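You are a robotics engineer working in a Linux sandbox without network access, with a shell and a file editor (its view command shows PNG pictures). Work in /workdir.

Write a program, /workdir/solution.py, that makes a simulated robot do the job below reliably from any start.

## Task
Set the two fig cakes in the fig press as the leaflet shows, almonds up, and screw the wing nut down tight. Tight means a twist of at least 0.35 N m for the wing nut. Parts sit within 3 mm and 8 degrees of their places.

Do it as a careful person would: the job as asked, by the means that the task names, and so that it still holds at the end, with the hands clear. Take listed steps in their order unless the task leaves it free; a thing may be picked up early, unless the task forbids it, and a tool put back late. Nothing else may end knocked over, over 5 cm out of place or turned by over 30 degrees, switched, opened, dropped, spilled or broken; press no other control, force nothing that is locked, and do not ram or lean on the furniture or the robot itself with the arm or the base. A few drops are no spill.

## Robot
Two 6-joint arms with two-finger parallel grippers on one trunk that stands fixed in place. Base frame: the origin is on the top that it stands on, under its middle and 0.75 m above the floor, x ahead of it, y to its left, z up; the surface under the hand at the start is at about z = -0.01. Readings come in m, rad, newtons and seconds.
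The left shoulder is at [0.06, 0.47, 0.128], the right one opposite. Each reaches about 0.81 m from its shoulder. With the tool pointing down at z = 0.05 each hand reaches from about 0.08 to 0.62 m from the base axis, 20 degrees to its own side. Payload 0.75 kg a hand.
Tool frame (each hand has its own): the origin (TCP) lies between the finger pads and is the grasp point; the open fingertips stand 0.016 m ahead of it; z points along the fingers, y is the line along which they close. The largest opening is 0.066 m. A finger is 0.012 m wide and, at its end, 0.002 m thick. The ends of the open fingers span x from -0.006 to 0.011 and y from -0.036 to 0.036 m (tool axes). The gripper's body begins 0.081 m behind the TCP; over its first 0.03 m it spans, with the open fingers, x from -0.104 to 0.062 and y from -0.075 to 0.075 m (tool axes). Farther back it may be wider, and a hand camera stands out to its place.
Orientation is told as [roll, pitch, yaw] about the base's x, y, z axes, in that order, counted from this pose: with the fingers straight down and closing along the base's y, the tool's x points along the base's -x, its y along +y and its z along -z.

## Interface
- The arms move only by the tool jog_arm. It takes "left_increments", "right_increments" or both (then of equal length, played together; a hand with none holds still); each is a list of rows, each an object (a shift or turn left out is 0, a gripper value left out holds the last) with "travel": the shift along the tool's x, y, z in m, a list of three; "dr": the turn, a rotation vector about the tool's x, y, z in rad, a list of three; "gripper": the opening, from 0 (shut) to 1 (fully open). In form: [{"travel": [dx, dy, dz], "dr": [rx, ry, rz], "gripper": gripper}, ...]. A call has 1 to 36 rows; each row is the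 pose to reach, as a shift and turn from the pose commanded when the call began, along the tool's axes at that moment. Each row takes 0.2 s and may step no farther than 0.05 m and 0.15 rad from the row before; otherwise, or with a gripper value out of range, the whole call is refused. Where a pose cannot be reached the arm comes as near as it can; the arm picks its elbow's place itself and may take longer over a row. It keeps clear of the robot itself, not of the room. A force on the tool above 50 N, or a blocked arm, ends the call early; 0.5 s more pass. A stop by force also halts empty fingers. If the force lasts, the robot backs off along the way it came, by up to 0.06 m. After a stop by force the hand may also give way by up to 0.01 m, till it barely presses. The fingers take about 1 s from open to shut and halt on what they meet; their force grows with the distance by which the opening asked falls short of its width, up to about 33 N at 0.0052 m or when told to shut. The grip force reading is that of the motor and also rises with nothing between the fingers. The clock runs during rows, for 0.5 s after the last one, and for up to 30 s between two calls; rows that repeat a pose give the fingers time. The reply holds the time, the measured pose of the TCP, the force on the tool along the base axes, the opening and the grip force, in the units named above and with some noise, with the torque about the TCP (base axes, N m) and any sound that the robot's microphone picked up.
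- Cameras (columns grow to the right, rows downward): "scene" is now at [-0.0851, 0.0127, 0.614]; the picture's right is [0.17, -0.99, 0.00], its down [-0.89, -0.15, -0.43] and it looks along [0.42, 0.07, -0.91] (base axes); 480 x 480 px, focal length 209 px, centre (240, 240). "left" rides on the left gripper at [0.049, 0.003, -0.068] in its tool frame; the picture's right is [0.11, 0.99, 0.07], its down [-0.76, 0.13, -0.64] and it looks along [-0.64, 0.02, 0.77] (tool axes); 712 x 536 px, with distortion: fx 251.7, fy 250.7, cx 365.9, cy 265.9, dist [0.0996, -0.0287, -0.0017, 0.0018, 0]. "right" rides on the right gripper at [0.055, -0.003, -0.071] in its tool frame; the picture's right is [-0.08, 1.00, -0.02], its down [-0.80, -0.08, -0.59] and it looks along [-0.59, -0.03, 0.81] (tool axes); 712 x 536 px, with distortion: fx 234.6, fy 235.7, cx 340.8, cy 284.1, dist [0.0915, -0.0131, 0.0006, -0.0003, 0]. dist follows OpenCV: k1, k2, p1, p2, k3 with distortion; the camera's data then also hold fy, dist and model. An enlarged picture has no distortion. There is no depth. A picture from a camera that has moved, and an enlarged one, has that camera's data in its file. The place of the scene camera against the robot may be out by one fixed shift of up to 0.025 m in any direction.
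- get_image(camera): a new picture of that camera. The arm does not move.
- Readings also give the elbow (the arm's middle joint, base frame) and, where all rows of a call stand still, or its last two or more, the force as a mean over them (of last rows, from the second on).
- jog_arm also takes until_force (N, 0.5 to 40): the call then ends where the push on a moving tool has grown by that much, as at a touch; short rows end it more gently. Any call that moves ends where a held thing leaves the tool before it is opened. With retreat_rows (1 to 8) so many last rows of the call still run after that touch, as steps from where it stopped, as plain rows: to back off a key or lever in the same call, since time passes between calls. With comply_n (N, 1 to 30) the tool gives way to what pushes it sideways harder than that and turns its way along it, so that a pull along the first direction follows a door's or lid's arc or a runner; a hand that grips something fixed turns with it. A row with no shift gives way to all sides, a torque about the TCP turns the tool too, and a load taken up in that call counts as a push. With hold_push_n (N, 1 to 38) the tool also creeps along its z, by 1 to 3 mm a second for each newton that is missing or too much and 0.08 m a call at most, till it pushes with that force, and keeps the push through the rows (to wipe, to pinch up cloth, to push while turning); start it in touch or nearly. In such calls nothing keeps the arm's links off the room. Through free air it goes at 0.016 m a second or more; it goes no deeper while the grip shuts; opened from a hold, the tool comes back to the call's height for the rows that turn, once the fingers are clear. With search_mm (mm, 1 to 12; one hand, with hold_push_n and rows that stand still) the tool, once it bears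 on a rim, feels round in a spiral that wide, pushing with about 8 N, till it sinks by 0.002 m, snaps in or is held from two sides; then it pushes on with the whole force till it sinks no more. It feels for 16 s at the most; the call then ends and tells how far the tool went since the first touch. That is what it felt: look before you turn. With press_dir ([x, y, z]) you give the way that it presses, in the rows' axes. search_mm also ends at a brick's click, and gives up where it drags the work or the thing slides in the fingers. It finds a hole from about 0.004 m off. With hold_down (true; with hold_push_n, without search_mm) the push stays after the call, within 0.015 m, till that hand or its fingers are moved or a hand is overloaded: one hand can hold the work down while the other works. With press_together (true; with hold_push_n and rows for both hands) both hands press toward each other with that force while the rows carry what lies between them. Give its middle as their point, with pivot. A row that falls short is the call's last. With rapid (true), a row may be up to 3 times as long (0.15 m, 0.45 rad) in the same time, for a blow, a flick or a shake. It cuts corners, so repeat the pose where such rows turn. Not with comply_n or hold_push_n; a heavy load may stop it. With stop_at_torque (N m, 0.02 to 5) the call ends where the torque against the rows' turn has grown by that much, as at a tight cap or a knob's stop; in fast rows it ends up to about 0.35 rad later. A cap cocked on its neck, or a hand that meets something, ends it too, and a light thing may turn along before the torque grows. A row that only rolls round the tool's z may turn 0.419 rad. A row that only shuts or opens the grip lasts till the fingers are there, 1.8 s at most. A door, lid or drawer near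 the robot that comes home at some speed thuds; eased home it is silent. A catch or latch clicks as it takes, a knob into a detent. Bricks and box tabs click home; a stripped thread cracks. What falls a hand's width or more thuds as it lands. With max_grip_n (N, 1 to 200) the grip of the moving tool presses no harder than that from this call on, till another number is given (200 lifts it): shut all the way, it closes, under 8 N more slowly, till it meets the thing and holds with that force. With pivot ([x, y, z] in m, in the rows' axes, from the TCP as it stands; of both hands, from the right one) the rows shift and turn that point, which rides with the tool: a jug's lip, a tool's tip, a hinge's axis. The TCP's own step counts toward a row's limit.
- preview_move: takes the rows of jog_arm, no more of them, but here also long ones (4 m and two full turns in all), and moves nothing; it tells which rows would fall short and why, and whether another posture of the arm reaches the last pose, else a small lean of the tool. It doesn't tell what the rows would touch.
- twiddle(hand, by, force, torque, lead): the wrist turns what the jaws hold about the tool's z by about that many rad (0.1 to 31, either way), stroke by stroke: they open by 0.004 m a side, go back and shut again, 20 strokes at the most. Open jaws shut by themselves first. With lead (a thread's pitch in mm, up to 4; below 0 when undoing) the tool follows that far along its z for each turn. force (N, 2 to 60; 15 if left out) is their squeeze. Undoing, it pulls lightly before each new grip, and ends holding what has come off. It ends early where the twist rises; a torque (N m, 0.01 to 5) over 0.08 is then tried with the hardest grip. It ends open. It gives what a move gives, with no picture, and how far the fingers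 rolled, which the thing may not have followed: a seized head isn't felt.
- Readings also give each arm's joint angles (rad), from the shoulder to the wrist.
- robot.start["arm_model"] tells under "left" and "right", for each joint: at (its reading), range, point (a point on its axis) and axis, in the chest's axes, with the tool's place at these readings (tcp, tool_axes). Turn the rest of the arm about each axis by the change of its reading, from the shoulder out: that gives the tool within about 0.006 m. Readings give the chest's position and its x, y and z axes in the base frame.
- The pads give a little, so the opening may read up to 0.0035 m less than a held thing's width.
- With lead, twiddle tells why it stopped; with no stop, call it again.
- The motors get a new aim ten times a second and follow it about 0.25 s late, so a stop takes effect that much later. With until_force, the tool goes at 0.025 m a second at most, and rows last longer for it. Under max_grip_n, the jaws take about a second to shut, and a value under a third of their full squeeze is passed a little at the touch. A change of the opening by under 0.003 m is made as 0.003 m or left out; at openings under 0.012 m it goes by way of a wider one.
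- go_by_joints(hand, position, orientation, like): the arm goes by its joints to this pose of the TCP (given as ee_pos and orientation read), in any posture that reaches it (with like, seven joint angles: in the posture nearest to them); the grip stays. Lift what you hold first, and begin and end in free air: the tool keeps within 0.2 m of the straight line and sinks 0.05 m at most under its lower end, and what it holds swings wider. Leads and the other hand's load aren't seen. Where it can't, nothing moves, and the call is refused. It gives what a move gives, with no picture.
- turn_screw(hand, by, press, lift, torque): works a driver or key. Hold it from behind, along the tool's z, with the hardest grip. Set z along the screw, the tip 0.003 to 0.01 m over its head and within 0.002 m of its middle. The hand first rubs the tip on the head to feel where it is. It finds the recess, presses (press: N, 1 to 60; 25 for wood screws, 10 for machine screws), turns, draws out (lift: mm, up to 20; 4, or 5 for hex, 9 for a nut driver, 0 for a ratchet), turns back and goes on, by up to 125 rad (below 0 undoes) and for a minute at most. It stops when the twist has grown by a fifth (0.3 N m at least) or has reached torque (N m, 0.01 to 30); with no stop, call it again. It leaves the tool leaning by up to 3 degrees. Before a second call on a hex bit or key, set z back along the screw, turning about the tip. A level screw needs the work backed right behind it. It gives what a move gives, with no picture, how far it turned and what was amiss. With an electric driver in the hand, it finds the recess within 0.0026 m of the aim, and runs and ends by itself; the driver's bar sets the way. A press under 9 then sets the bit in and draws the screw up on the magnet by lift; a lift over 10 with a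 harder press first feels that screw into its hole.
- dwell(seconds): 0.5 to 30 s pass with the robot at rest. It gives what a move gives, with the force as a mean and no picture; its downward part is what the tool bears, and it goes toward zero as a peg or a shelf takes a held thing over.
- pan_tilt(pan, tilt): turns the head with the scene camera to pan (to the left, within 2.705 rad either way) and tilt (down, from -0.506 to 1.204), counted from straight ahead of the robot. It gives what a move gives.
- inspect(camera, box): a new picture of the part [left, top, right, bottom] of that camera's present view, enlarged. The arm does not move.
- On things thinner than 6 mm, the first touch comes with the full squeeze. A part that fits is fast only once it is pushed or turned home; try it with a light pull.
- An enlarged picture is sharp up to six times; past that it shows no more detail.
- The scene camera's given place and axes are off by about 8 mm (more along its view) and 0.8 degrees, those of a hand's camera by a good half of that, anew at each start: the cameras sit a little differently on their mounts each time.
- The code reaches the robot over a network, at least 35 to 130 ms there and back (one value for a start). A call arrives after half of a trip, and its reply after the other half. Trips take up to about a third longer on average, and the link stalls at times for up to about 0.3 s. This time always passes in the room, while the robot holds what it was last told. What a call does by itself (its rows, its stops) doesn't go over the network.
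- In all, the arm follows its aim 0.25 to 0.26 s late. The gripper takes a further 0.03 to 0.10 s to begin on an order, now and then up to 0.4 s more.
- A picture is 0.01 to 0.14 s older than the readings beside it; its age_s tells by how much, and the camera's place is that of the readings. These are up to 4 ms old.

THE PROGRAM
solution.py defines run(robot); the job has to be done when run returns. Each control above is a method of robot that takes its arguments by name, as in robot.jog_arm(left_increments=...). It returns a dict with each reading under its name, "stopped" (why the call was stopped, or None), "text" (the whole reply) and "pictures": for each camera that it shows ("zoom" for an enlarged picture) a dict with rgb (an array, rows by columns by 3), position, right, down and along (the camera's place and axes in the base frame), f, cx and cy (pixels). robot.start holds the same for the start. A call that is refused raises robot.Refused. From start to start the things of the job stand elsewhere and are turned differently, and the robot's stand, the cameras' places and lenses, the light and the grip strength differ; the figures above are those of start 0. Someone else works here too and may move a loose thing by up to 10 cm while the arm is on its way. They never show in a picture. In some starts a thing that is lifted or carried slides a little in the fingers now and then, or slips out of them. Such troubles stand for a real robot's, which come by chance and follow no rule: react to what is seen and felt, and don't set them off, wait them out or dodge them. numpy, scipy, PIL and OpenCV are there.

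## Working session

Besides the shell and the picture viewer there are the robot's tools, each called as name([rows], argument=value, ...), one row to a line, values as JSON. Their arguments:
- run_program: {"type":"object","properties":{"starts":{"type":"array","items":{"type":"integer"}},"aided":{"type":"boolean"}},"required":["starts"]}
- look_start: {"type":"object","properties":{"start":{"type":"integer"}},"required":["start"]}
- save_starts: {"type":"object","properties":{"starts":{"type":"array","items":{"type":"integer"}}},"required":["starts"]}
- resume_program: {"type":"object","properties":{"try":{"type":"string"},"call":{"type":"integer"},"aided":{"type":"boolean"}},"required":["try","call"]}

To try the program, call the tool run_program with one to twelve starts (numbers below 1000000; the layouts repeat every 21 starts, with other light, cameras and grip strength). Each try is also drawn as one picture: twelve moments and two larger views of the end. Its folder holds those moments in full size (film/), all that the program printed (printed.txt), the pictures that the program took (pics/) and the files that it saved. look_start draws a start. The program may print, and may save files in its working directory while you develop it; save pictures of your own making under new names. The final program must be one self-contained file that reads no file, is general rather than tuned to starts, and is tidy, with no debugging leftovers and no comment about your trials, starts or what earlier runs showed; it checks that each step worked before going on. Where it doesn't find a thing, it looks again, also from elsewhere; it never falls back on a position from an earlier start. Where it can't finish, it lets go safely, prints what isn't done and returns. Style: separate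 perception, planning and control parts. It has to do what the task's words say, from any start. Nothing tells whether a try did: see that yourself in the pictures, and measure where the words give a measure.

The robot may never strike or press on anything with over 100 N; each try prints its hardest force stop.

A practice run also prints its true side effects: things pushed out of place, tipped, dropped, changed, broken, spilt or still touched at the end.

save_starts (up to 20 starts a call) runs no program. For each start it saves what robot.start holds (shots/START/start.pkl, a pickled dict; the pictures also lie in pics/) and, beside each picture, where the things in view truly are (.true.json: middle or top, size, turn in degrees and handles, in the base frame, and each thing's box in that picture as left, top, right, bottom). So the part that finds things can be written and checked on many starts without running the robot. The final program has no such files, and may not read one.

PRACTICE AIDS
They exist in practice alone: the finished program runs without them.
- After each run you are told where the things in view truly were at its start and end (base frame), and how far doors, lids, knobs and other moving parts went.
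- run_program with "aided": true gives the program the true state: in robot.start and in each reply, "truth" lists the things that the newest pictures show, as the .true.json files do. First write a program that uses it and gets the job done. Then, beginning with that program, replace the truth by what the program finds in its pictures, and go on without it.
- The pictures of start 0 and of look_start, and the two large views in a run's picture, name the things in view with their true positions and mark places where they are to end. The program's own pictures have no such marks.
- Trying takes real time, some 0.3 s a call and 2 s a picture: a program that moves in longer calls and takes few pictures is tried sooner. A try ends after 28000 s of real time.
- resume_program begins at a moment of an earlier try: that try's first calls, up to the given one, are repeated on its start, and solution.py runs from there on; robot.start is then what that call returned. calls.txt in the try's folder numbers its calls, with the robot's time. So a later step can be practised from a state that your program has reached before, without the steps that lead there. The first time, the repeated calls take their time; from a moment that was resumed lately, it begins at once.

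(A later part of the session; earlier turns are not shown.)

```bash
cd /workdir && cat src/60_skills.py && cat src/30_world.py
```

```text
# ======================================================================================
# Control: looking at, taking and leaving parts
# ======================================================================================

GRIP_FORCES = {"mould": 25, "cake": 4.5, "follower": 25, "bar": 200, "spring": 20, "washer": 20, "nut": 25}


class Worker:
    """Both arms, the cameras and what is known of the table."""

    def __init__(self, robot):
        self.arms = {hand: Arm(robot, hand) for hand in HANDS}
        self.cameras = Cameras(robot)
        self.world = None

    def planner(self, thing):
        return Planner(self.world, {hand: arm.kin for hand, arm in self.arms.items()}, thing)

    def park(self, arm):
        if arm.parked:
            return
        home = pose(arm.kin.shoulder * LEVEL + (0.18, 0, 0.33), TOOL_DOWN)
        if self.world:
            self.travel(arm, home)
        else:
            out = (arm.tool[:3, 3] - arm.kin.shoulder) * LEVEL
            back = min(0.3 - np.linalg.norm(out), 0) * unit(out)
            arm.slide(raised(shifted(arm.tool, back), 0.33 - arm.tool[2, 3]), pace=0.03)
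        arm.jump(home)
        arm.parked = True

    def take_turn(self, hand):
        """Gets the other arm out of the way."""
        for arm in self.arms.values():
            if arm.hand != hand:
                self.park(arm)
        return self.arms[hand]

    def watch_press(self):
        """Makes sure that nobody has moved the press, whose stud stands high in the hands' way."""
        view = self.cameras.scene_around(self.world.base.position)
        if self.world.press_has_moved(TopView([view], self.world.table)):
            raise Trouble("the press has been moved")

    def travel(self, arm, tool, relief=None):
        if self.world.press and np.linalg.norm((tool - arm.goal)[:2, 3]) > 0.1:
            self.watch_press()
        arm.wrist_trim[:], arm.height_trim = 0, max(arm.height_trim, 0)
        arm.follow(route(arm.kin, arm.wanted, tool, relief or Relief(self.world), arm.points()))

    def calibrate(self):
        self.cameras.scene()
        tiles = self.cameras.scene_tiles(World.AREA)
        calibration = Calibration({hand: arm.told for hand, arm in self.arms.items()}, tiles)
        for hand, arm in self.arms.items():
            arm.open_to(OPENING)
            shots = []
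            for posture in CALIBRATION_POSTURES:
                arm.swing(lookout(arm.kin, *posture))
                arm.rest()
                shots.append((arm.angles, self.cameras.picture(hand)))
            self.park(arm)
            if calibration.add(hand, shots) < 5:
                raise Trouble(f"the {hand} hand's camera could not be calibrated")
        calibration.polish()
        self.cameras.calibration = calibration
        for hand, arm in self.arms.items():
            arm.kin = calibration.true_arm(hand)

    def neighbours(self, thing):
        return [other for other in self.world.things if other is not thing and other.kind in (*HOLDS, "base")
                and np.linalg.norm(other.middle() - thing.middle()) < 0.2]

    @staticmethod
    def with_riders(arm, views):
        for view in views:
            view.riders = [rider.at(arm.tool @ rider.frame) for rider in arm.riders()]
        return views

    def glance(self, arm, thing, border=12 * MM):
        """A picture of a thing from where the hand is."""
        return self.with_riders(arm, [self.cameras.close_up(arm, thing.corners(), border)])[0]

    def look(self, arm, thing, tool, border=12 * MM):
        """Pictures of a thing from places near a tool pose."""
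        relief, views = Relief(self.world), []
        for place in viewpoints(arm.kin, tool, self.cameras.on_hand(arm.hand), thing, arm.riders(),
                                self.neighbours(thing), relief, arm.points()):
            self.travel(arm, place, relief)
            views.append(self.glance(arm, thing, border))
        return views

    def refit(self, thing, views, doubt, known=None, may_lean=False):
        """The thing as pictures show it; a much wider doubt is tried too, and kept if it fits better.

        Where the thing is only a guess at a known one, that one is given too.
        """
        others = self.neighbours(known or thing)
        found = fit(thing, views, doubt, others)
        if found.quality < 0.6:
            wide = np.vstack([2.5 * doubt, freedom(tilt=7 * DEG * may_lean)])
            strayed = fit(thing, views, wide, others)
            if strayed.quality > found.quality + 0.06:
                found = fit(strayed, views, wide / 3, others)
        latest = found if len(views) == 1 else fit(found, views[-1:], freedom(level=0.3 * MM), others, points=150)
        if found.quality < 0.33 or latest.quality < 0.25:
            raise Trouble(f"the {thing.kind} is not where it was expected")
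        return found

    def recognise(self, thing, views, doubt, known=None):
        """Refits a part that may lean or, if it is a cake, lie the other way up."""
        found = self.refit(thing, views, doubt, known, may_lean=True)
        if thing.kind == "cake":
            found = self.refit(with_almonds(found, views), views, doubt / 2, known or thing)
        return found

    def locate(self, thing, views):
        """Finds a loose part exactly, in the pictures of the hand that is to take it."""
        doubt = np.vstack([freedom(level=2 * MM, height=1 * MM, yaw=3 * DEG),
                           along_sight(thing, self.cameras.calibration.scene_camera, 4 * MM)])
        thing.solids, guess, least_quality = SHAPES[thing.kind], thing, 0.0
        if on_its_side(thing.frame):
            wide = np.vstack([1.5 * doubt, freedom(tilt=4 * DEG, yaw=6 * DEG)])
            guess = best_fit(headings(thing), views, wide, self.neighbours(thing))
            doubt, least_quality = wide / 5, 0.38
        found = self.recognise(guess, views, doubt, thing)
        if found.quality < least_quality or self.world.buried(found):
            raise Trouble(f"the {thing.kind} does not lie as it seemed to")
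        thing.frame = found.frame

    def see_load(self, arm):
        """Finds how the load sits in the fingers now."""
        view = self.cameras.close_up(arm, carry(arm.tool, arm.load.corners()), 10 * MM)
        squash = (arm.width / MM + 0.6) / (CAKE_WIDTH * arm.load.scale) if arm.load.kind == "cake" else 1.0
        view.frame = stretched(self.cameras.calibration.mount(arm.hand), np.array([1, min(squash, 1), 1]))
        view.riders = [Thing("hand", hand_shape(arm.width / min(squash, 1)), pose())]
        doubt = np.diag([1 * MM, 0.3 * MM, 0.6 * MM, 0.5 * DEG, 2 * DEG, 0.7 * DEG, 0])[:6]
        found = fit(arm.load, [view], doubt)
        slipped = fit(arm.load, [view], doubt * [[4], [1], [8], [2], [6], [2]])
        if slipped.quality > found.quality + 0.04:
            found = fit(slipped, [view], doubt)
        if found.quality < 0.42:
            swivels = pose(PAD, about(1, np.arange(-75, 76, 15) * DEG)) @ pose(-PAD) @ arm.load.frame
            swivelled = fit(best_fit(map(arm.load.at, swivels), [view], 4 * doubt), [view], doubt)
            found = swivelled if swivelled.quality > found.quality + 0.08 else found
        if found.quality < 0.3:
            raise Trouble(f"the {found.kind} is not seen in the {arm.hand} hand")
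        arm.load = found

    def take(self, arm, thing, grasp):
        tool = thing.frame @ grasp.frame
        over = thing.corners()[:, 2].max() - carry(tool, hand_points(grasp.opening))[:, 2].min()
        self.travel(arm, raised(tool, over + 15 * MM))
        thing.frame = self.refit(thing, [self.glance(arm, thing)], freedom(level=0.7 * MM)).frame
        tool = thing.frame @ grasp.frame
        arm.open_to(grasp.opening)
        try:
            arm.approach(tool, free=over + 3 * MM)
            arm.grip(GRIP_FORCES[thing.kind])
            if not 0.9 * grasp.width - 3.5 * MM < arm.width < grasp.width + 3 * MM:
                arm.open_to(grasp.opening)
                raise Trouble(f"the fingers did not close on the {thing.kind}")
        except Trouble:
            self.world.failed_grips.append(tool)
            raise
        arm.hold(thing.at(shifted(inverse(arm.tool) @ thing.frame, (0, -(inverse(arm.tool) @ tool)[1, 3], 0))))
        self.world.pick_up(thing)
        self.lift(arm, Seat(thing.frame))

    def lift(self, arm, origin):
        """Lifts the load a little, and puts it back if it has begun to slide out; a cake is held only gently."""
        kind, gripped = arm.load.kind, arm.load.middle()
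        arm.rise(20 * MM)
        self.see_load(arm)
        if (arm.load.middle() - gripped)[2] > (4.5 if kind == "cake" else 10) * MM:
            arm.press_down(raised(arm.goal, -self.fall(arm, arm.goal, origin)))
            self.let_go(arm)
            raise Trouble(f"the {kind} slid in the fingers")

    def back_out(self, arm):
        """Rises until the hand and its load are clear of everything."""
        arm.rest()
        lift = Relief(self.world).travel_lift(arm.goal, arm.points())
        if lift > 1 * MM:
            arm.rise(lift)

    def tool_for(self, arm, seat):
        """The tool's pose that leaves the load at a seat, or as near over it as the hand can come."""
        roomy = replace(seat, drop=seat.drop + 2 * MM)
        return self.planner(arm.load.at(seat.frame)).best_tool(arm.hand, roomy, arm.grasp())

    @staticmethod
    def fall(arm, tool, seat):
        return arm.load.at(tool @ arm.load.frame).middle()[2] - arm.load.at(seat.frame).middle()[2]

    def let_go(self, arm):
        """Opens the fingers, and tells where the load then is."""
        thing = arm.load.at(arm.tool @ arm.load.frame)
        if arm.miss()[2] < -1.5 * MM:
            arm.height_trim -= arm.miss()[2] + 0.5 * MM
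            arm.slide(arm.goal)
        arm.open_to(min(arm.width + 13 * MM, OPENING))
        self.world.loose.append(thing)
        arm.rise(25 * MM)
        return thing

    def set_down(self, arm, seat):
        """Leaves the load on the table."""
        self.travel(arm, raised(self.tool_for(arm, seat), 20 * MM))
        self.see_load(arm)
        tool = self.tool_for(arm, seat)
        self.travel(arm, raised(tool, 20 * MM))
        arm.approach(raised(tool, 5 * MM), free=3 * MM, within=2 * MM)
        fall, frame = self.fall(arm, tool, seat), tool @ arm.load.frame
        arm.press_down(raised(tool, -1.5 * MM * (fall < 0.5 * MM)), gentle=10 * MM)
        thing = self.let_go(arm)
        thing.frame = righted(thing.at(raised(frame, -fall))).frame

    def put_away(self, arm):
        """Leaves the load on the table; by feel alone if it cannot be placed by sight."""
        try:
            self.set_down(arm, self.planner(arm.load).place_near(arm.hand, arm.tool, arm.grasp()))
        except Trouble:
            self.back_out(arm)
        if arm.load:
            tool = self.planner(arm.load).open_ground(arm.hand)
            self.travel(arm, raised(tool, 0.1))
            arm.press_down(tool)
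            arm.give_way()
            arm.open_to(OPENING)
            arm.rise(0.07)


# ======================================================================================
# Perception: what stands where
# ======================================================================================

# Turns (axis, angle) that take a part from upright to the other ways in which it can lie, or lean.
RESTS = {"mould": [(0, 90)], "cake": [(0, 90), (0, 180)], "spring": [(0, 90)],
         "follower": [(0, 101), (1, 110), (0, 180)], "nut": [(0, 96), (0, 180)]}
LEANS = {"mould": [(0, 30)], "cake": [(0, 25), (0, 60)], "follower": [(0, 25), (1, 25), (1, 75)],
         "bar": [(1, 10), (1, 22)], "washer": [(0, 25)], "nut": [(1, 25), (0, 65)]}

# The order in which parts are looked for, and how high over the table they are kept (mm).
STORED_AT = {"bar": 0, "mould": 0, "cake": 10, "follower": 0, "nut": 8, "washer": 20, "spring": 8}
COUNTS = {"bar": 1, "mould": 2, "cake": 2, "follower": 2, "nut": 1, "washer": 1, "spring": 1}
BOARDS = {"fig board": ["cake"], "peg board": ["spring", "washer", "nut"]}
SCALES = (0.93, 0.98, 1.03, 1.08)


def rests(kind, leaning=False):
    turns = RESTS.get(kind, []) + LEANS.get(kind, []) * leaning
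    return [np.eye(3)] + [about(axis, angle * DEG) for axis, angle in turns]


def on_its_side(rotation):
    return abs(rotation[2, 2]) < 0.5


def headings(thing):
    """A part on its side: as it seems to lie and as it may rest, under all turns about its middle."""
    middle = thing.middle()
    own = carry(inverse(thing.frame), middle)
    return [thing.at(pose(middle, about(2, yaw * DEG) @ rotation) @ pose(-own))
            for rotation in (thing.frame[:3, :3], *filter(on_its_side, rests(thing.kind)))
            for yaw in range(0, 360, 20)]


def around(point, reach):
    return point[:2] - reach * SIDES[:, None]


def lies_over(thing, slab):
    return slab.solids[0].distance(slab.inward(thing.middle()) * LEVEL + UP) < 0


def toward_eye(thing, eye, rise):
    """A thing moved along the line of sight until it is so much higher."""
    sight = eye - thing.middle()
    return thing.at(shifted(thing.frame, sight * rise / sight[2]))


class Changes:
    """Where the scene camera's view differs from its first one, or showed a part in that."""

    def __init__(self, top, parts):
        self.eye, self.height, self.first = top.eye, top.height, top.rgb.copy()
        for part in parts:
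            cv2.fillConvexPoly(self.first, cv2.convexHull(self._cells(part.corners())[:, ::-1].copy()), (0, 0, 255))
        self.update(top)

    def _cells(self, points):
        level = meet_level(pose(self.eye), points - self.eye, self.height)[:, :2]
        return np.clip((level - TopView.CORNER) / MM, 0, np.array(TopView.SHAPE) - 1).astype(np.int32)

    def update(self, top):
        ratios = (np.log((now + np.float32(20)) / (first + np.float32(20)))
                  for now, first in zip(cv2.split(top.rgb), cv2.split(self.first)))
        self.changed = np.any([np.abs(blur(ratio, 1.5)) > 0.13 for ratio in ratios], axis=0)

    def allow(self, thing, screens):
        """Whether a thing can be where it is thought to be: there is a change, or the place is hidden."""
        points = (2 * thing.corners() + thing.middle()) / 3
        possible = self.changed[tuple(self._cells(points).T)]
        return np.any([possible, *(screen.hides(points, self.eye) for screen in screens)], axis=0).mean() > 0.55


class World:
    """All that is known of the things on the table."""

    AREA = np.array([(-0.08, -0.55), (0.64, 0.6)])
    BACK_AREA = np.array([(0.2, -0.6), (0.75, 0.7)])
    SEEN = 0.36

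    def __init__(self, table):
        self.table, self.scale = table, 1.0
        self.fixed = list(ROBOT_BODY)
        self.boards = []
        self.loose = []
        self.press = []
        self.doubted = []
        self.lost_at = None
        self.changes = None
        self.failed_grips = []
        self.surveyed = np.array([thing.position[:2] for thing in self.fixed])

    @property
    def things(self):
        return self.fixed + self.boards + self.loose + self.press

    @property
    def base(self):
        return self.press[0]

    def ground(self):
        """The outline of the part of the table over which the things of the job are, or were, spread."""
        corners = [thing.corners()[:, :2] for thing in self.boards + self.loose + self.press]
        return cv2.convexHull(np.vstack([self.surveyed, *corners]).astype(np.float32))[:, 0]

    def resting(self, kind, rotation=np.eye(3), level=0.0, scale=None):
        """A thing at x = y = 0 whose lowest point is so many of its mm over the table."""
        shapes = SHAPES if rotation[2, 2] > 0.5 else LYING_SHAPES
        thing = Thing(kind, shapes[kind], pose(rotation=rotation), scale or self.scale)
        lift = self.table + level * thing.scale * MM - thing.corners()[:, 2].min()
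        return thing.at(raised(thing.frame, lift))

    def _of_unknown_size(self, kind, top, area):
        models = [self.resting(kind, scale=scale) for scale in SCALES]
        return search(top, models, area, self.things, growth=0.02)

    def find_bystanders(self, whole_view):
        """Finds the leaflet and the crock, which only have to be kept clear of."""
        leaflet = search_print(whole_view, self.resting("leaflet"), *leaflet_print(), self.BACK_AREA)
        crock = self._of_unknown_size("crock", TopView([whole_view], 0.3), self.BACK_AREA)[0]
        self.fixed += [thing for thing, least in ((leaflet, 0.5), (crock, 0.3)) if thing.quality > least]

    def find_base(self, top):
        base = self._of_unknown_size("base", top, self.AREA)[0]
        if base.quality > self.SEEN:
            self.press, self.scale = [base], base.scale

    def survey(self, top):
        """Takes in the first look over the table, at which the parts should still be laid out."""
        for kind in STORED_AT:
            self._admit(top, self._laid_out(top, kind, self.AREA), COUNTS[kind])
        for kind, carries in BOARDS.items():
            parts = [thing for thing in self.loose if thing.kind in carries]
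            area = around(np.median([thing.position for thing in parts], axis=0), 0.07) if parts else self.AREA
            board = max(self._of_unknown_size(kind, top, area),
                        key=lambda slab: slab.quality + 0.15 * sum(lies_over(part, slab) for part in parts))
            for part in parts:
                if not lies_over(part, board):
                    self.loose.remove(part)
                elif part.kind == "spring":
                    toward = pose(rotation=about(2, np.pi * (board.inward(part.position)[0] < 0)))
                    board = replace(board, solids=board.solids + PEGS, frame=board.frame @ toward)
            self.boards.append(board)
        self.surveyed = self.ground()
        self.find_strays(top)
        if not self.missing():
            self.changes = Changes(top, self.loose)

    def press_has_moved(self, top):
        """Whether the press, which an arm may hide, is clearly seen at another place; that is then taken in."""
        press = self._assembly()
        here = self._seen_again(top, press, ())
        found = here if here.quality > 0.45 else self._followed(top, press)
        has_moved = (found.quality > max(0.3, here.quality + 0.1)
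                     and np.linalg.norm(found.position - press.position) > 12 * MM)
        if has_moved:
            self.move_press(found)
        return has_moved

    def keep_what_stands(self, top):
        """Follows the press and the boards, and forgets the parts that are no longer seen where they were."""
        press = self._followed(top, self._assembly())
        if press.quality < 0.3:
            raise Trouble("the press is not seen")
        self.move_press(press)
        if self.changes:
            self.changes.update(top)
        for board in self.boards:
            if self._seen_again(top, board, self.things).quality < 0.6 * board.quality:
                board.frame = self._followed(top, board).frame
        self.loose = [thing for thing in self.loose if self._seen_again(top, thing, self.things).quality > 0.33]

    def find_strays(self, top, held=()):
        """Searches for the missing parts, however they may lie, and most closely where they were lost."""
        areas = [self.AREA] if self.lost_at is None else [self.AREA, around(self.lost_at, 0.09)]
        for kind in sorted(set(self.missing(held)), key=list(STORED_AT).index):
            models = [self.resting(kind, rotation) for rotation in rests(kind, leaning=True)]
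            found = [thing for model, area in itertools.product(models, areas)
                     for thing in search(top, [model], area, self.things, tries=max(12 // len(models), 3),
                                         level=1.5 * MM, depth=4 * MM, tilt=4 * DEG, settle=self._settled)]
            found += [thing for board in self.boards if kind in BOARDS[board.kind]
                      for thing in self._laid_out(top, kind, around(board.position, 0.1))]
            found += self._on_bar(top, kind)
            found.sort(key=lambda thing: -self._merit(thing, top.eye))
            self._admit(top, found, self.missing(held).count(kind))

    def missing(self, held=()):
        """The kinds of the parts whose place is not known, one entry for each part."""
        known = [thing.kind for thing in (*self.things, *held)]
        return [kind for kind, count in COUNTS.items() for _ in range(count - known.count(kind))]

    def buried(self, thing):
        """Whether a part would have to be sunk into the table, a board or the base."""
        return thing.corners()[:, 2].min() < self.table - 7 * MM or any(
            slab.solids[0].distance(slab.inward(thing.middle())) < -2 for slab in (self.base, *self.boards))

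    def pick_up(self, thing):
        """Takes note that a part is in a hand, which ends the search for it."""
        self.loose.remove(thing)
        self.lost_at = None

    def doubt(self, thing):
        """Forgets a part that a closer look did not bear out."""
        self.loose.remove(thing)
        self.doubted.append(thing)

    def _trust(self, thing):
        """The quality of a find, less something for each time that one like it was doubted."""
        return thing.quality - 0.16 * sum(
            other.kind == thing.kind and np.linalg.norm(other.middle() - thing.middle()) < 12 * MM
            and abs(tilt_of(other.frame) - tilt_of(thing.frame)) < 0.5 for other in self.doubted)

    @staticmethod
    def _seen_again(top, thing, others):
        doubt = np.vstack([freedom(level=1.5 * MM, yaw=1 * DEG), along_sight(thing, top.frame, 2 * MM)])
        return fit(thing, views_of(thing, top.views), doubt, others, points=250)

    def _followed(self, top, thing):
        """A thing that is alike end for end, where it is seen now: at its known place or nearby."""
        nearby = search(top, [thing.at(pose(thing.position * UP))], around(thing.position, 0.13), tries=1)
        found = max(self._seen_again(top, thing, ()), *nearby, key=lambda option: option.quality)
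        spin = wrap(yaw_of(found.frame) - yaw_of(thing.frame), np.pi)
        level = toward_eye(found, top.eye, (thing.position - found.position)[2])
        return found.at(pose(level.position, about(2, spin) @ thing.frame[:3, :3]))

    def _assembly(self):
        """The base and all that is on it, but for the nut's wings, as one thing."""
        solids = []
        for thing in self.press:
            x, _, z = self.base.inward(thing.middle()) - thing.inward(thing.middle())
            solids += [solid.moved(x, z) for solid in thing.solids[:1 if thing.kind == "nut" else None]]
        return replace(self.base, solids=solids)

    def _settled(self, thing, eye):
        """A thing that seems to lie on the table, moved toward the eye onto any slab that it lies on;
        None where nothing can have come to lie."""
        slabs = [self.base] + self.boards
        lifted = [toward_eye(thing, eye, slab.solids[0].corners[:, 2].max() * slab.scale * MM) for slab in slabs]
        thing = next((option for option, slab in zip(lifted, slabs) if lies_over(option, slab)), thing)
        return thing if self.changes is None or self.changes.allow(thing, self.fixed + self.press) else None

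    def _laid_out(self, top, kind, area):
        model = self.resting(kind, level=STORED_AT[kind])
        return search(top, [model], area, self.fixed + self.loose + self.press, depth=4 * MM)

    def _on_bar(self, top, kind):
        """Finds of a part that stands on the bar, once that is in the press."""
        model = self.resting(kind, level=BAR_TOP)
        return [thing for bar in self.press if bar.kind == "bar"
                for thing in search(top, [model], around(bar.position, 0.1), self.things, tries=3, depth=3 * MM,
                                    settle=lambda guess, _: guess if lies_over(guess, bar) else None)]

    def _merit(self, thing, eye):
        """How much visible outline speaks for a find; less so, the farther it is from the known things
        and from where it was lost."""
        outline = thing.outline(eye, 2.0)[0]
        seen = ~np.any([other.hides(outline, eye, 2.0) for other in self.things], axis=0)
        away = min(cv2.pointPolygonTest(self.ground(), thing.middle()[:2].tolist(), True), 0)
        rolled = 0 if self.lost_at is None else np.linalg.norm((thing.middle() - self.lost_at)[:2])
        return (self._trust(thing) - 0.2) * np.sqrt(seen.sum() * seen.mean()) / (1 + (away / 0.1) ** 2 + rolled / 0.1)

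    def _admit(self, top, found, count):
        """Takes the first so many finds that can be real for loose parts."""
        enough, least = len(self.loose) + count, self.SEEN - 0.08 * bool(self.changes)
        for thing in found:
            sunk = max(self.table - thing.corners()[:, 2].min(), 0)
            thing = toward_eye(thing, top.eye, sunk)
            if (len(self.loose) < enough and self._trust(thing) > least and sunk < 12 * MM
                    and not any(overlap(thing, other) or in_line(thing, other, top.eye) for other in self.loose)):
                self.loose.append(thing)

    def move_press(self, base):
        """Takes in a new pose of the base, which carries all that is on it."""
        step = base.frame @ inverse(self.base.frame)
        for thing in self.press:
            thing.frame = step @ thing.frame
```

```bash
cd /workdir && cat src/10_parts.py && cat src/27_search.py && cat src/45_leaflet.py
```

```text
# ======================================================================================
# The things of the job, drawn in mm at their nominal size, each with its foot at z = 0
# ======================================================================================

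def mirrored(outline):
    return [np.array(outline) * (side, 1) for side in SIDES]


def oval(x, z, long, short):
    angles = np.arange(16) * np.pi / 8
    return np.column_stack([x + long * np.cos(angles), short * np.sin(angles), np.full(16, z)])


def leaflet_print():
    """Points on and around the leaflet's face, and whether there is white paper at each."""
    x, up = np.mgrid[-245:246:14, -35:340:14].reshape(2, -1)
    sheet, *drawings = [(left < x) & (x < right) & (low < up) & (up < high) for left, right, low, high in (
        (-210, 210, 0, 301), (23, 179, 13, 78), (-140, -62, 22, 72), (-183, -113, 193, 225), (-97, 60, 97, 115))]
    return np.column_stack([x, up * np.sin(28 * DEG), up * np.cos(28 * DEG)]), sheet & ~np.any(drawings, axis=0)


def boss(x):
    return [Drum((25.7, PLATE_TOP), (25.7, BOSS_TOP - 1.4), x=x, foot_shows=False),
            Drum((25.7, BOSS_TOP - 1.4), (24.6, BOSS_TOP), x=x, foot_shows=False)]


PLATE_TOP, BOSS_TOP, BOSS_X, BAR_TOP, STUD_TOP = 28, 34, 70, 114, 167.5
CAKE_WIDTH, CAKE_TOP, ALMOND_RING = 50, 26.2, 13.5
STUD_TIP = [Drum((4, 148), (4, STUD_TOP - 3), foot_shows=False),
            Drum((4, STUD_TOP - 3), (2.7, STUD_TOP), foot_shows=False)]
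ALMONDS = [line for axes in about(2, np.arange(5) * 72 * DEG)
           for line in loop(oval(ALMOND_RING, CAKE_TOP + 0.6, 5.8, 3.4) @ axes.T)]

PEGS = [Drum((3, 8), (3, 24)), Drum((4, 8), (4, 22), x=65)]

SHAPES = {
    "base": [box((-124.2, 124.2), (-54.4, 54.4), (0, PLATE_TOP - 2)), *boss(BOSS_X), *boss(-BOSS_X),
             Drum((11.1, PLATE_TOP), (11.1, 31), foot_shows=False),
             Drum((3.8, 31), (3.9, 148), foot_shows=False), *STUD_TIP],
    "mould": [Drum((29.4, 0), (29.4, 48), bore=27)],
    "cake": [Drum((25, 0), (25, 24)), Drum((25, 24), (23, CAKE_TOP), foot_shows=False, marks=ALMONDS)],
    "follower": [Drum((25.5, 0), (25.5, 17)), box((-15, 15), (-10.5, 10.5), (17, 34)),
                 *[extruded(cheek, 0, -15, 15) for cheek in mirrored(
                     [(10.4, 17), (19.9, 17), (19.9, 44.5), (18.4, 46), (11.9, 46), (10.4, 44.5)])]],
    "bar": [box((-100, 100), (-10, 10), (0, 18), loop(oval(0, 18, 4.7, 4.7)) + loop(oval(0, 0, 4.7, 4.7)))],
    "spring": [Drum((8.7, 0), (8.7, 30), bore=4.7)],
    "washer": [Drum((13, 0), (13, 5), bore=4.5)],
    "nut": [Drum((10.3, 0), (9, 14.7), bore=4.3),
            *[extruded(wing, 1, -1.65, 1.65) for wing in mirrored(
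                [(8, 3.2), (19.2, 5.5), (27, 16.7), (24.5, 26), (15.8, 26), (8, 11.3)])]],
    "peg board": [box((-100, 100), (-40, 40), (0, 8))],
    "fig board": [box((-85, 85), (-44.5, 44.5), (0, 10))],
    "crock": [Drum((62, 0), (86, 73)), Drum((86, 73), (74, 145), bore=64, foot_shows=False)],
    "leaflet": [extruded([(0, 0), (192, 0), (141.4, 266)], 0, -210, 210)],
}

# From afar, a spring on its side is known by its coils rather than by its outline.
COILS = [line for z in np.linspace(1.5, 28.5, 8) for line in loop(oval(0, z, 8.6, 8.6))]
LYING_SHAPES = {**SHAPES, "spring": [Drum((8.4, 0), (8.4, 30), bore=4.7, marks=COILS)]}

# The turn about its own z after which a thing looks the same again; 0 for round things.
PERIODS = {"base": np.pi, "mould": 0, "cake": 72 * DEG, "follower": np.pi, "bar": np.pi, "spring": 0,
           "washer": 0, "nut": np.pi, "peg board": np.pi, "fig board": np.pi, "crock": 0}


def finger_pieces(width, first, second):
    """Both fingers between two cuts, each given as x from, x to, inner y, outer y and z."""
    def cut(side, x0, x1, inner, outer, z):
        return [(x, side * (width / MM / 2 + y), z)
                for x, y in ((x0, inner), (x1, inner), (x1, outer), (x0, outer))]

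    return [Prism(cut(side, *first), cut(side, *second)) for side in SIDES]


OPENING = 66 * MM
FINGER_TIP, FINGER_KNUCKLE, FINGER_ROOT = (
    (-1.3, 8.7, 0, 0.2, 16), (-18.2, 17.6, 4.6, 23.6, -31), (-30, 33, 7.8, 25.5, -64))
HAND_BODY = [box((-36, 20), (-74, 74), (-100, -64)), box((-108, -36), (-25, 25), (-135, -81)),
             Drum((42, -230), (42, -100))]
HAND_CAMERA = box((40, 64), (-12, 12), (-95, -64))
ARM_FOOT = [box((-160, 106), (-110, 110), (-10, -4)), Drum((108, 0), (108, 76)), Drum((80, 0), (80, 95)),
            Drum((58, 0), (58, 170)), box((-160, 0), (-55, 55), (0, 75))]
MAST = [Drum((52, -10), (52, 50)), extruded([(35, 0), (-130, 600), (-200, 600), (-35, 0)], 1, -35, 35)]
ROBOT_BODY = [Thing("robot", ARM_FOOT, pose((0.06, y, 0))) for y in 0.47 * SIDES] + [Thing("robot", MAST, pose())]


def hand_shape(width):
    return (finger_pieces(width, FINGER_TIP, FINGER_KNUCKLE)
            + finger_pieces(width, FINGER_KNUCKLE, FINGER_ROOT) + HAND_BODY)


# ======================================================================================
# Perception: searching the table for a thing
# ======================================================================================

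def spread_edges(top, cells):
    """The top view's edges in each direction, widened by so many cells, less what is usual around them."""
    disc = cv2.getStructuringElement(cv2.MORPH_ELLIPSE, (2 * int(cells / 2) + 1,) * 2)
    strength, direction = top.edges
    spread = np.empty((top.WAYS, *top.SHAPE), np.float32)
    for way in range(top.WAYS):
        wide = blur(cv2.dilate(strength * cv2.pow(np.cos(direction - way * np.pi / top.WAYS), 8), disc), 0.4 * cells)
        spread[way] = wide - 0.7 * cv2.blur(wide, (int(10 * cells),) * 2)
    return spread


def likely_places(top, poses, area, stride):
    """Slides a thing, in each of some poses, over an area; the best places, block by block."""
    eye, found = top.eye, []
    edges = spread_edges(top, stride / MM * (eye[2] - top.height) / (eye[2] - poses[0].position[2]))
    lines = [np.arange(low, high, stride) for low, high in np.transpose(area)]
    blocks = [np.array_split(line, len(line) // 64 + 1) for line in lines]
    for xs, ys, thing in itertools.product(*blocks, poses):
        centre = np.array([xs.mean(), ys.mean(), 0])
        points, tangents = thing.outline(eye - centre, 2.2 * stride / MM)
        gain = (eye[2] - top.height) / (eye[2] - points[:, 2:])
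        rays = points + centre - eye
        flat = tangents - rays * tangents[:, 2:] / rays[:, 2:]
        ways = np.round(np.arctan2(flat[:, 1], flat[:, 0]) * top.WAYS / np.pi).astype(int) % top.WAYS
        rows, columns = [
            np.clip((eye[i] + gain * (line + points[:, i, None] - eye[i]) - top.CORNER[i]) / MM + 0.5,
                    0, top.SHAPE[i] - 1).astype(int) for i, line in enumerate((xs, ys))]
        cells = ((ways[:, None] * top.SHAPE[0] + rows) * top.SHAPE[1])[:, :, None] + columns[:, None]
        scores = edges.take(cells).mean(axis=0)
        for _ in range(2):
            i, j = np.unravel_index(scores.argmax(), scores.shape)
            found.append((scores[i, j], thing, (xs[i], ys[j], 0)))
            scores[max(i - 8, 0):i + 9, max(j - 8, 0):j + 9] = -1
    for score, thing, place in sorted(found, key=lambda item: -item[0]):
        yield replace(thing, frame=shifted(thing.frame, place), quality=score)


def overlap(a, b):
    """Whether two things would have to stand in one another."""
    def holds(one, other):
        middle = one.inward(other.middle())
        return any(np.max(solid.planes[0] @ middle - solid.planes[1]) < 1 for solid in one.solids)

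    return holds(a, b) or holds(b, a)


def in_line(thing, other, eye):
    """Whether an eye sees a thing mostly within the outline of another."""
    beyond = eye + 1.3 * (thing.outline(eye, 4.0)[0] - eye)
    return other.hides(beyond, eye, 2.0).mean() > 0.55


def views_of(thing, views):
    points = np.vstack([thing.outline(views[0].eye, 10.0)[0], thing.middle()])
    return [view for view in views if view.project(points)[1].any()] or views[:1]


def search(top, models, area, known=(), tries=5, level=0.0, depth=0.0, tilt=0.0, growth=0.0, settle=None):
    """Looks for any of some models, each resting at x = y = 0, under all turns; best first.

    level, depth, tilt and growth tell how far a first guess may be out, beyond the search's own stride.
    settle, if given, moves a first guess along the line of sight onto what lies under it, or rejects it.
    """
    radius = models[0].radius()
    stride = max(1.5 * MM, 0.042 * radius + 0.6 * MM)
    poses = []
    for model in models:
        period = PERIODS[model.kind] if abs(model.frame[2, 2]) > 0.99 else 2 * np.pi
        yaws = np.linspace(0, period, int(period * radius / (1.7 * stride)) + 1, endpoint=False)
        poses += [model.at(frame) for frame in pose(rotation=about(2, yaws)) @ model.frame]
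    guesses, visited = [], top.eye[None]
    for guess in likely_places(top, poses, area, stride):
        if np.linalg.norm(visited - guess.middle(), axis=1).min() < radius / 2:
            continue
        visited = np.vstack([visited, guess.middle()])
        guess = settle(guess, top.eye) if settle else guess
        if guess and not any(overlap(guess, other) or other.hides(guess.corners(), top.eye).mean() > 0.6
                             for other in known):
            guesses.append(guess)
        if len(guesses) == tries:
            break
    doubt = freedom(level=0.7 * stride + level, tilt=tilt, yaw=stride / radius, growth=growth)
    found = [fit(guess, views_of(guess, top.views), np.vstack([doubt, along_sight(guess, top.frame, depth)]),
                 known, points=200, in_sight=0.6) for guess in guesses]
    return sorted(found, key=lambda thing: -thing.quality)


def search_print(view, model, points, white, area):
    """Looks for a printed thing that faces the robot, by how white a picture is at its white points."""
    whiteness = np.maximum(view.rgb @ (-0.25, -0.25, 1.0), 0)
    pattern, rng = unit(white - white.mean()), np.random.default_rng(0)
    strides = np.array([20 * MM, 20 * MM, 10 * DEG, 0.05])

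    def likeness(guesses, image):
        frames = pose(np.insert(guesses[:, :2], 2, model.position[2], axis=1),
                      about(2, guesses[:, 2]) * guesses[:, 3, None, None])
        pixels = np.clip(view.project(carry(frames, points * MM))[0] + 0.5, 0, view.size - 1).astype(int)
        shades = image[pixels[..., 1], pixels[..., 0]]
        return unit(shades - shades.mean(axis=1, keepdims=True)) @ pattern

    spans = zip([*area[0], -140 * DEG, 1.0], [*area[1], -39 * DEG, 1.01], strides)
    guesses = np.mgrid[[slice(*span) for span in spans]].reshape(4, -1).T
    for sigma, kept in ((2.5, 30), (1.5, 10), (1.0, 3), (0.7, 1), (0.7, 1)):
        image = blur(whiteness, sigma)
        scores = np.concatenate([likeness(some, image) for some in np.array_split(guesses, len(guesses) // 300)])
        best = guesses[np.argsort(-scores)[:kept]]
        guesses = np.resize(best, (1500, 4)) + rng.normal(size=(1500, 4)) * strides * sigma / 4
    x, y, yaw, scale = best[0]
    return replace(model, frame=pose((x, y, model.position[2]), about(2, yaw)), scale=scale, quality=scores.max())


def overhead(kin, point):
    """An upright tool pose at a point, with the camera looking away from the shoulder."""
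    return pose(point, about(2, np.arctan2(*(point - kin.shoulder)[1::-1])) @ TOOL_DOWN)


def lookout(kin, bearing, distance, spin, lean=0, roll=0):
    """A tool pose high over the table: its bearing from the shoulder toward the middle (degrees),
    its distance (m), and the tool's turn, lean and roll (degrees)."""
    side = np.sign(kin.shoulder[1])
    facing = about(2, -side * bearing * DEG)
    leaning = about(2, side * spin * DEG) @ about(0, side * roll * DEG) @ about(1, -lean * DEG)
    return pose(kin.shoulder * LEVEL + facing @ (distance, 0, 0.24), facing @ leaning @ TOOL_DOWN)


CALIBRATION_POSTURES = [(65, 0.3, 0, -20, 0), (75, 0.46, 0, 0, 0), (55, 0.42, 70, -10, -10),
                        (75, 0.36, 150, 0, 0), (60, 0.22, 60, 10, -15), (80, 0.25, -40, 20, 15),
                        (55, 0.34, -90, -20, 0), (70, 0.47, -160, -20, 0), (70, 0.5, -60, 5, 15)]
LOOKOUTS = [(52, 0.48, -100), (28, 0.42, -130), (62, 0.42, 40)]


@dataclass
class Place:
    """A place in the press: the part, its x on the base and its height there, the height at which
    the part first meets what guides it, and how far it may drop into the place (all in mm)."""

    kind: str
    x: float
    height: float
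    entry: float
    drop: float = 0

    def seat(self, base):
        size = base.scale * MM
        return Seat(base.frame @ pose((self.x * size, 0, self.height * size)),
                    (self.entry - self.height) * size, self.drop * size, plumb=self.kind == "nut")


# The places in the leaflet's order. The nut's is where its thread takes.
PLACES = [*[Place("mould", x, PLATE_TOP, BOSS_TOP) for x in BOSS_X * SIDES],
          *[Place("cake", x, BOSS_TOP, 76, drop=34) for x in BOSS_X * SIDES],
          *[Place("follower", x, 62, 76) for x in BOSS_X * SIDES],
          Place("bar", 0, 96, STUD_TOP), Place("spring", 0, BAR_TOP, STUD_TOP, drop=15),
          Place("washer", 0, 144, STUD_TOP, drop=10), Place("nut", 0, 156.3, STUD_TOP)]
PITCH = 1.25 * MM


def choose_part(world, kind, seat):
    """The loose part for a seat: one that has stuck over it, or else the one on its side."""
    side = np.sign(seat.frame[1, 3] - world.base.position[1])
    parts = [thing for thing in world.loose if thing.kind == kind]
    if not parts:
        raise Trouble(f"no {kind} was found")
    return max(parts, key=lambda thing: (np.linalg.norm((thing.middle() - seat.frame[:3, 3])[:2]) < 0.06,
                                         side * thing.position[1]))
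```

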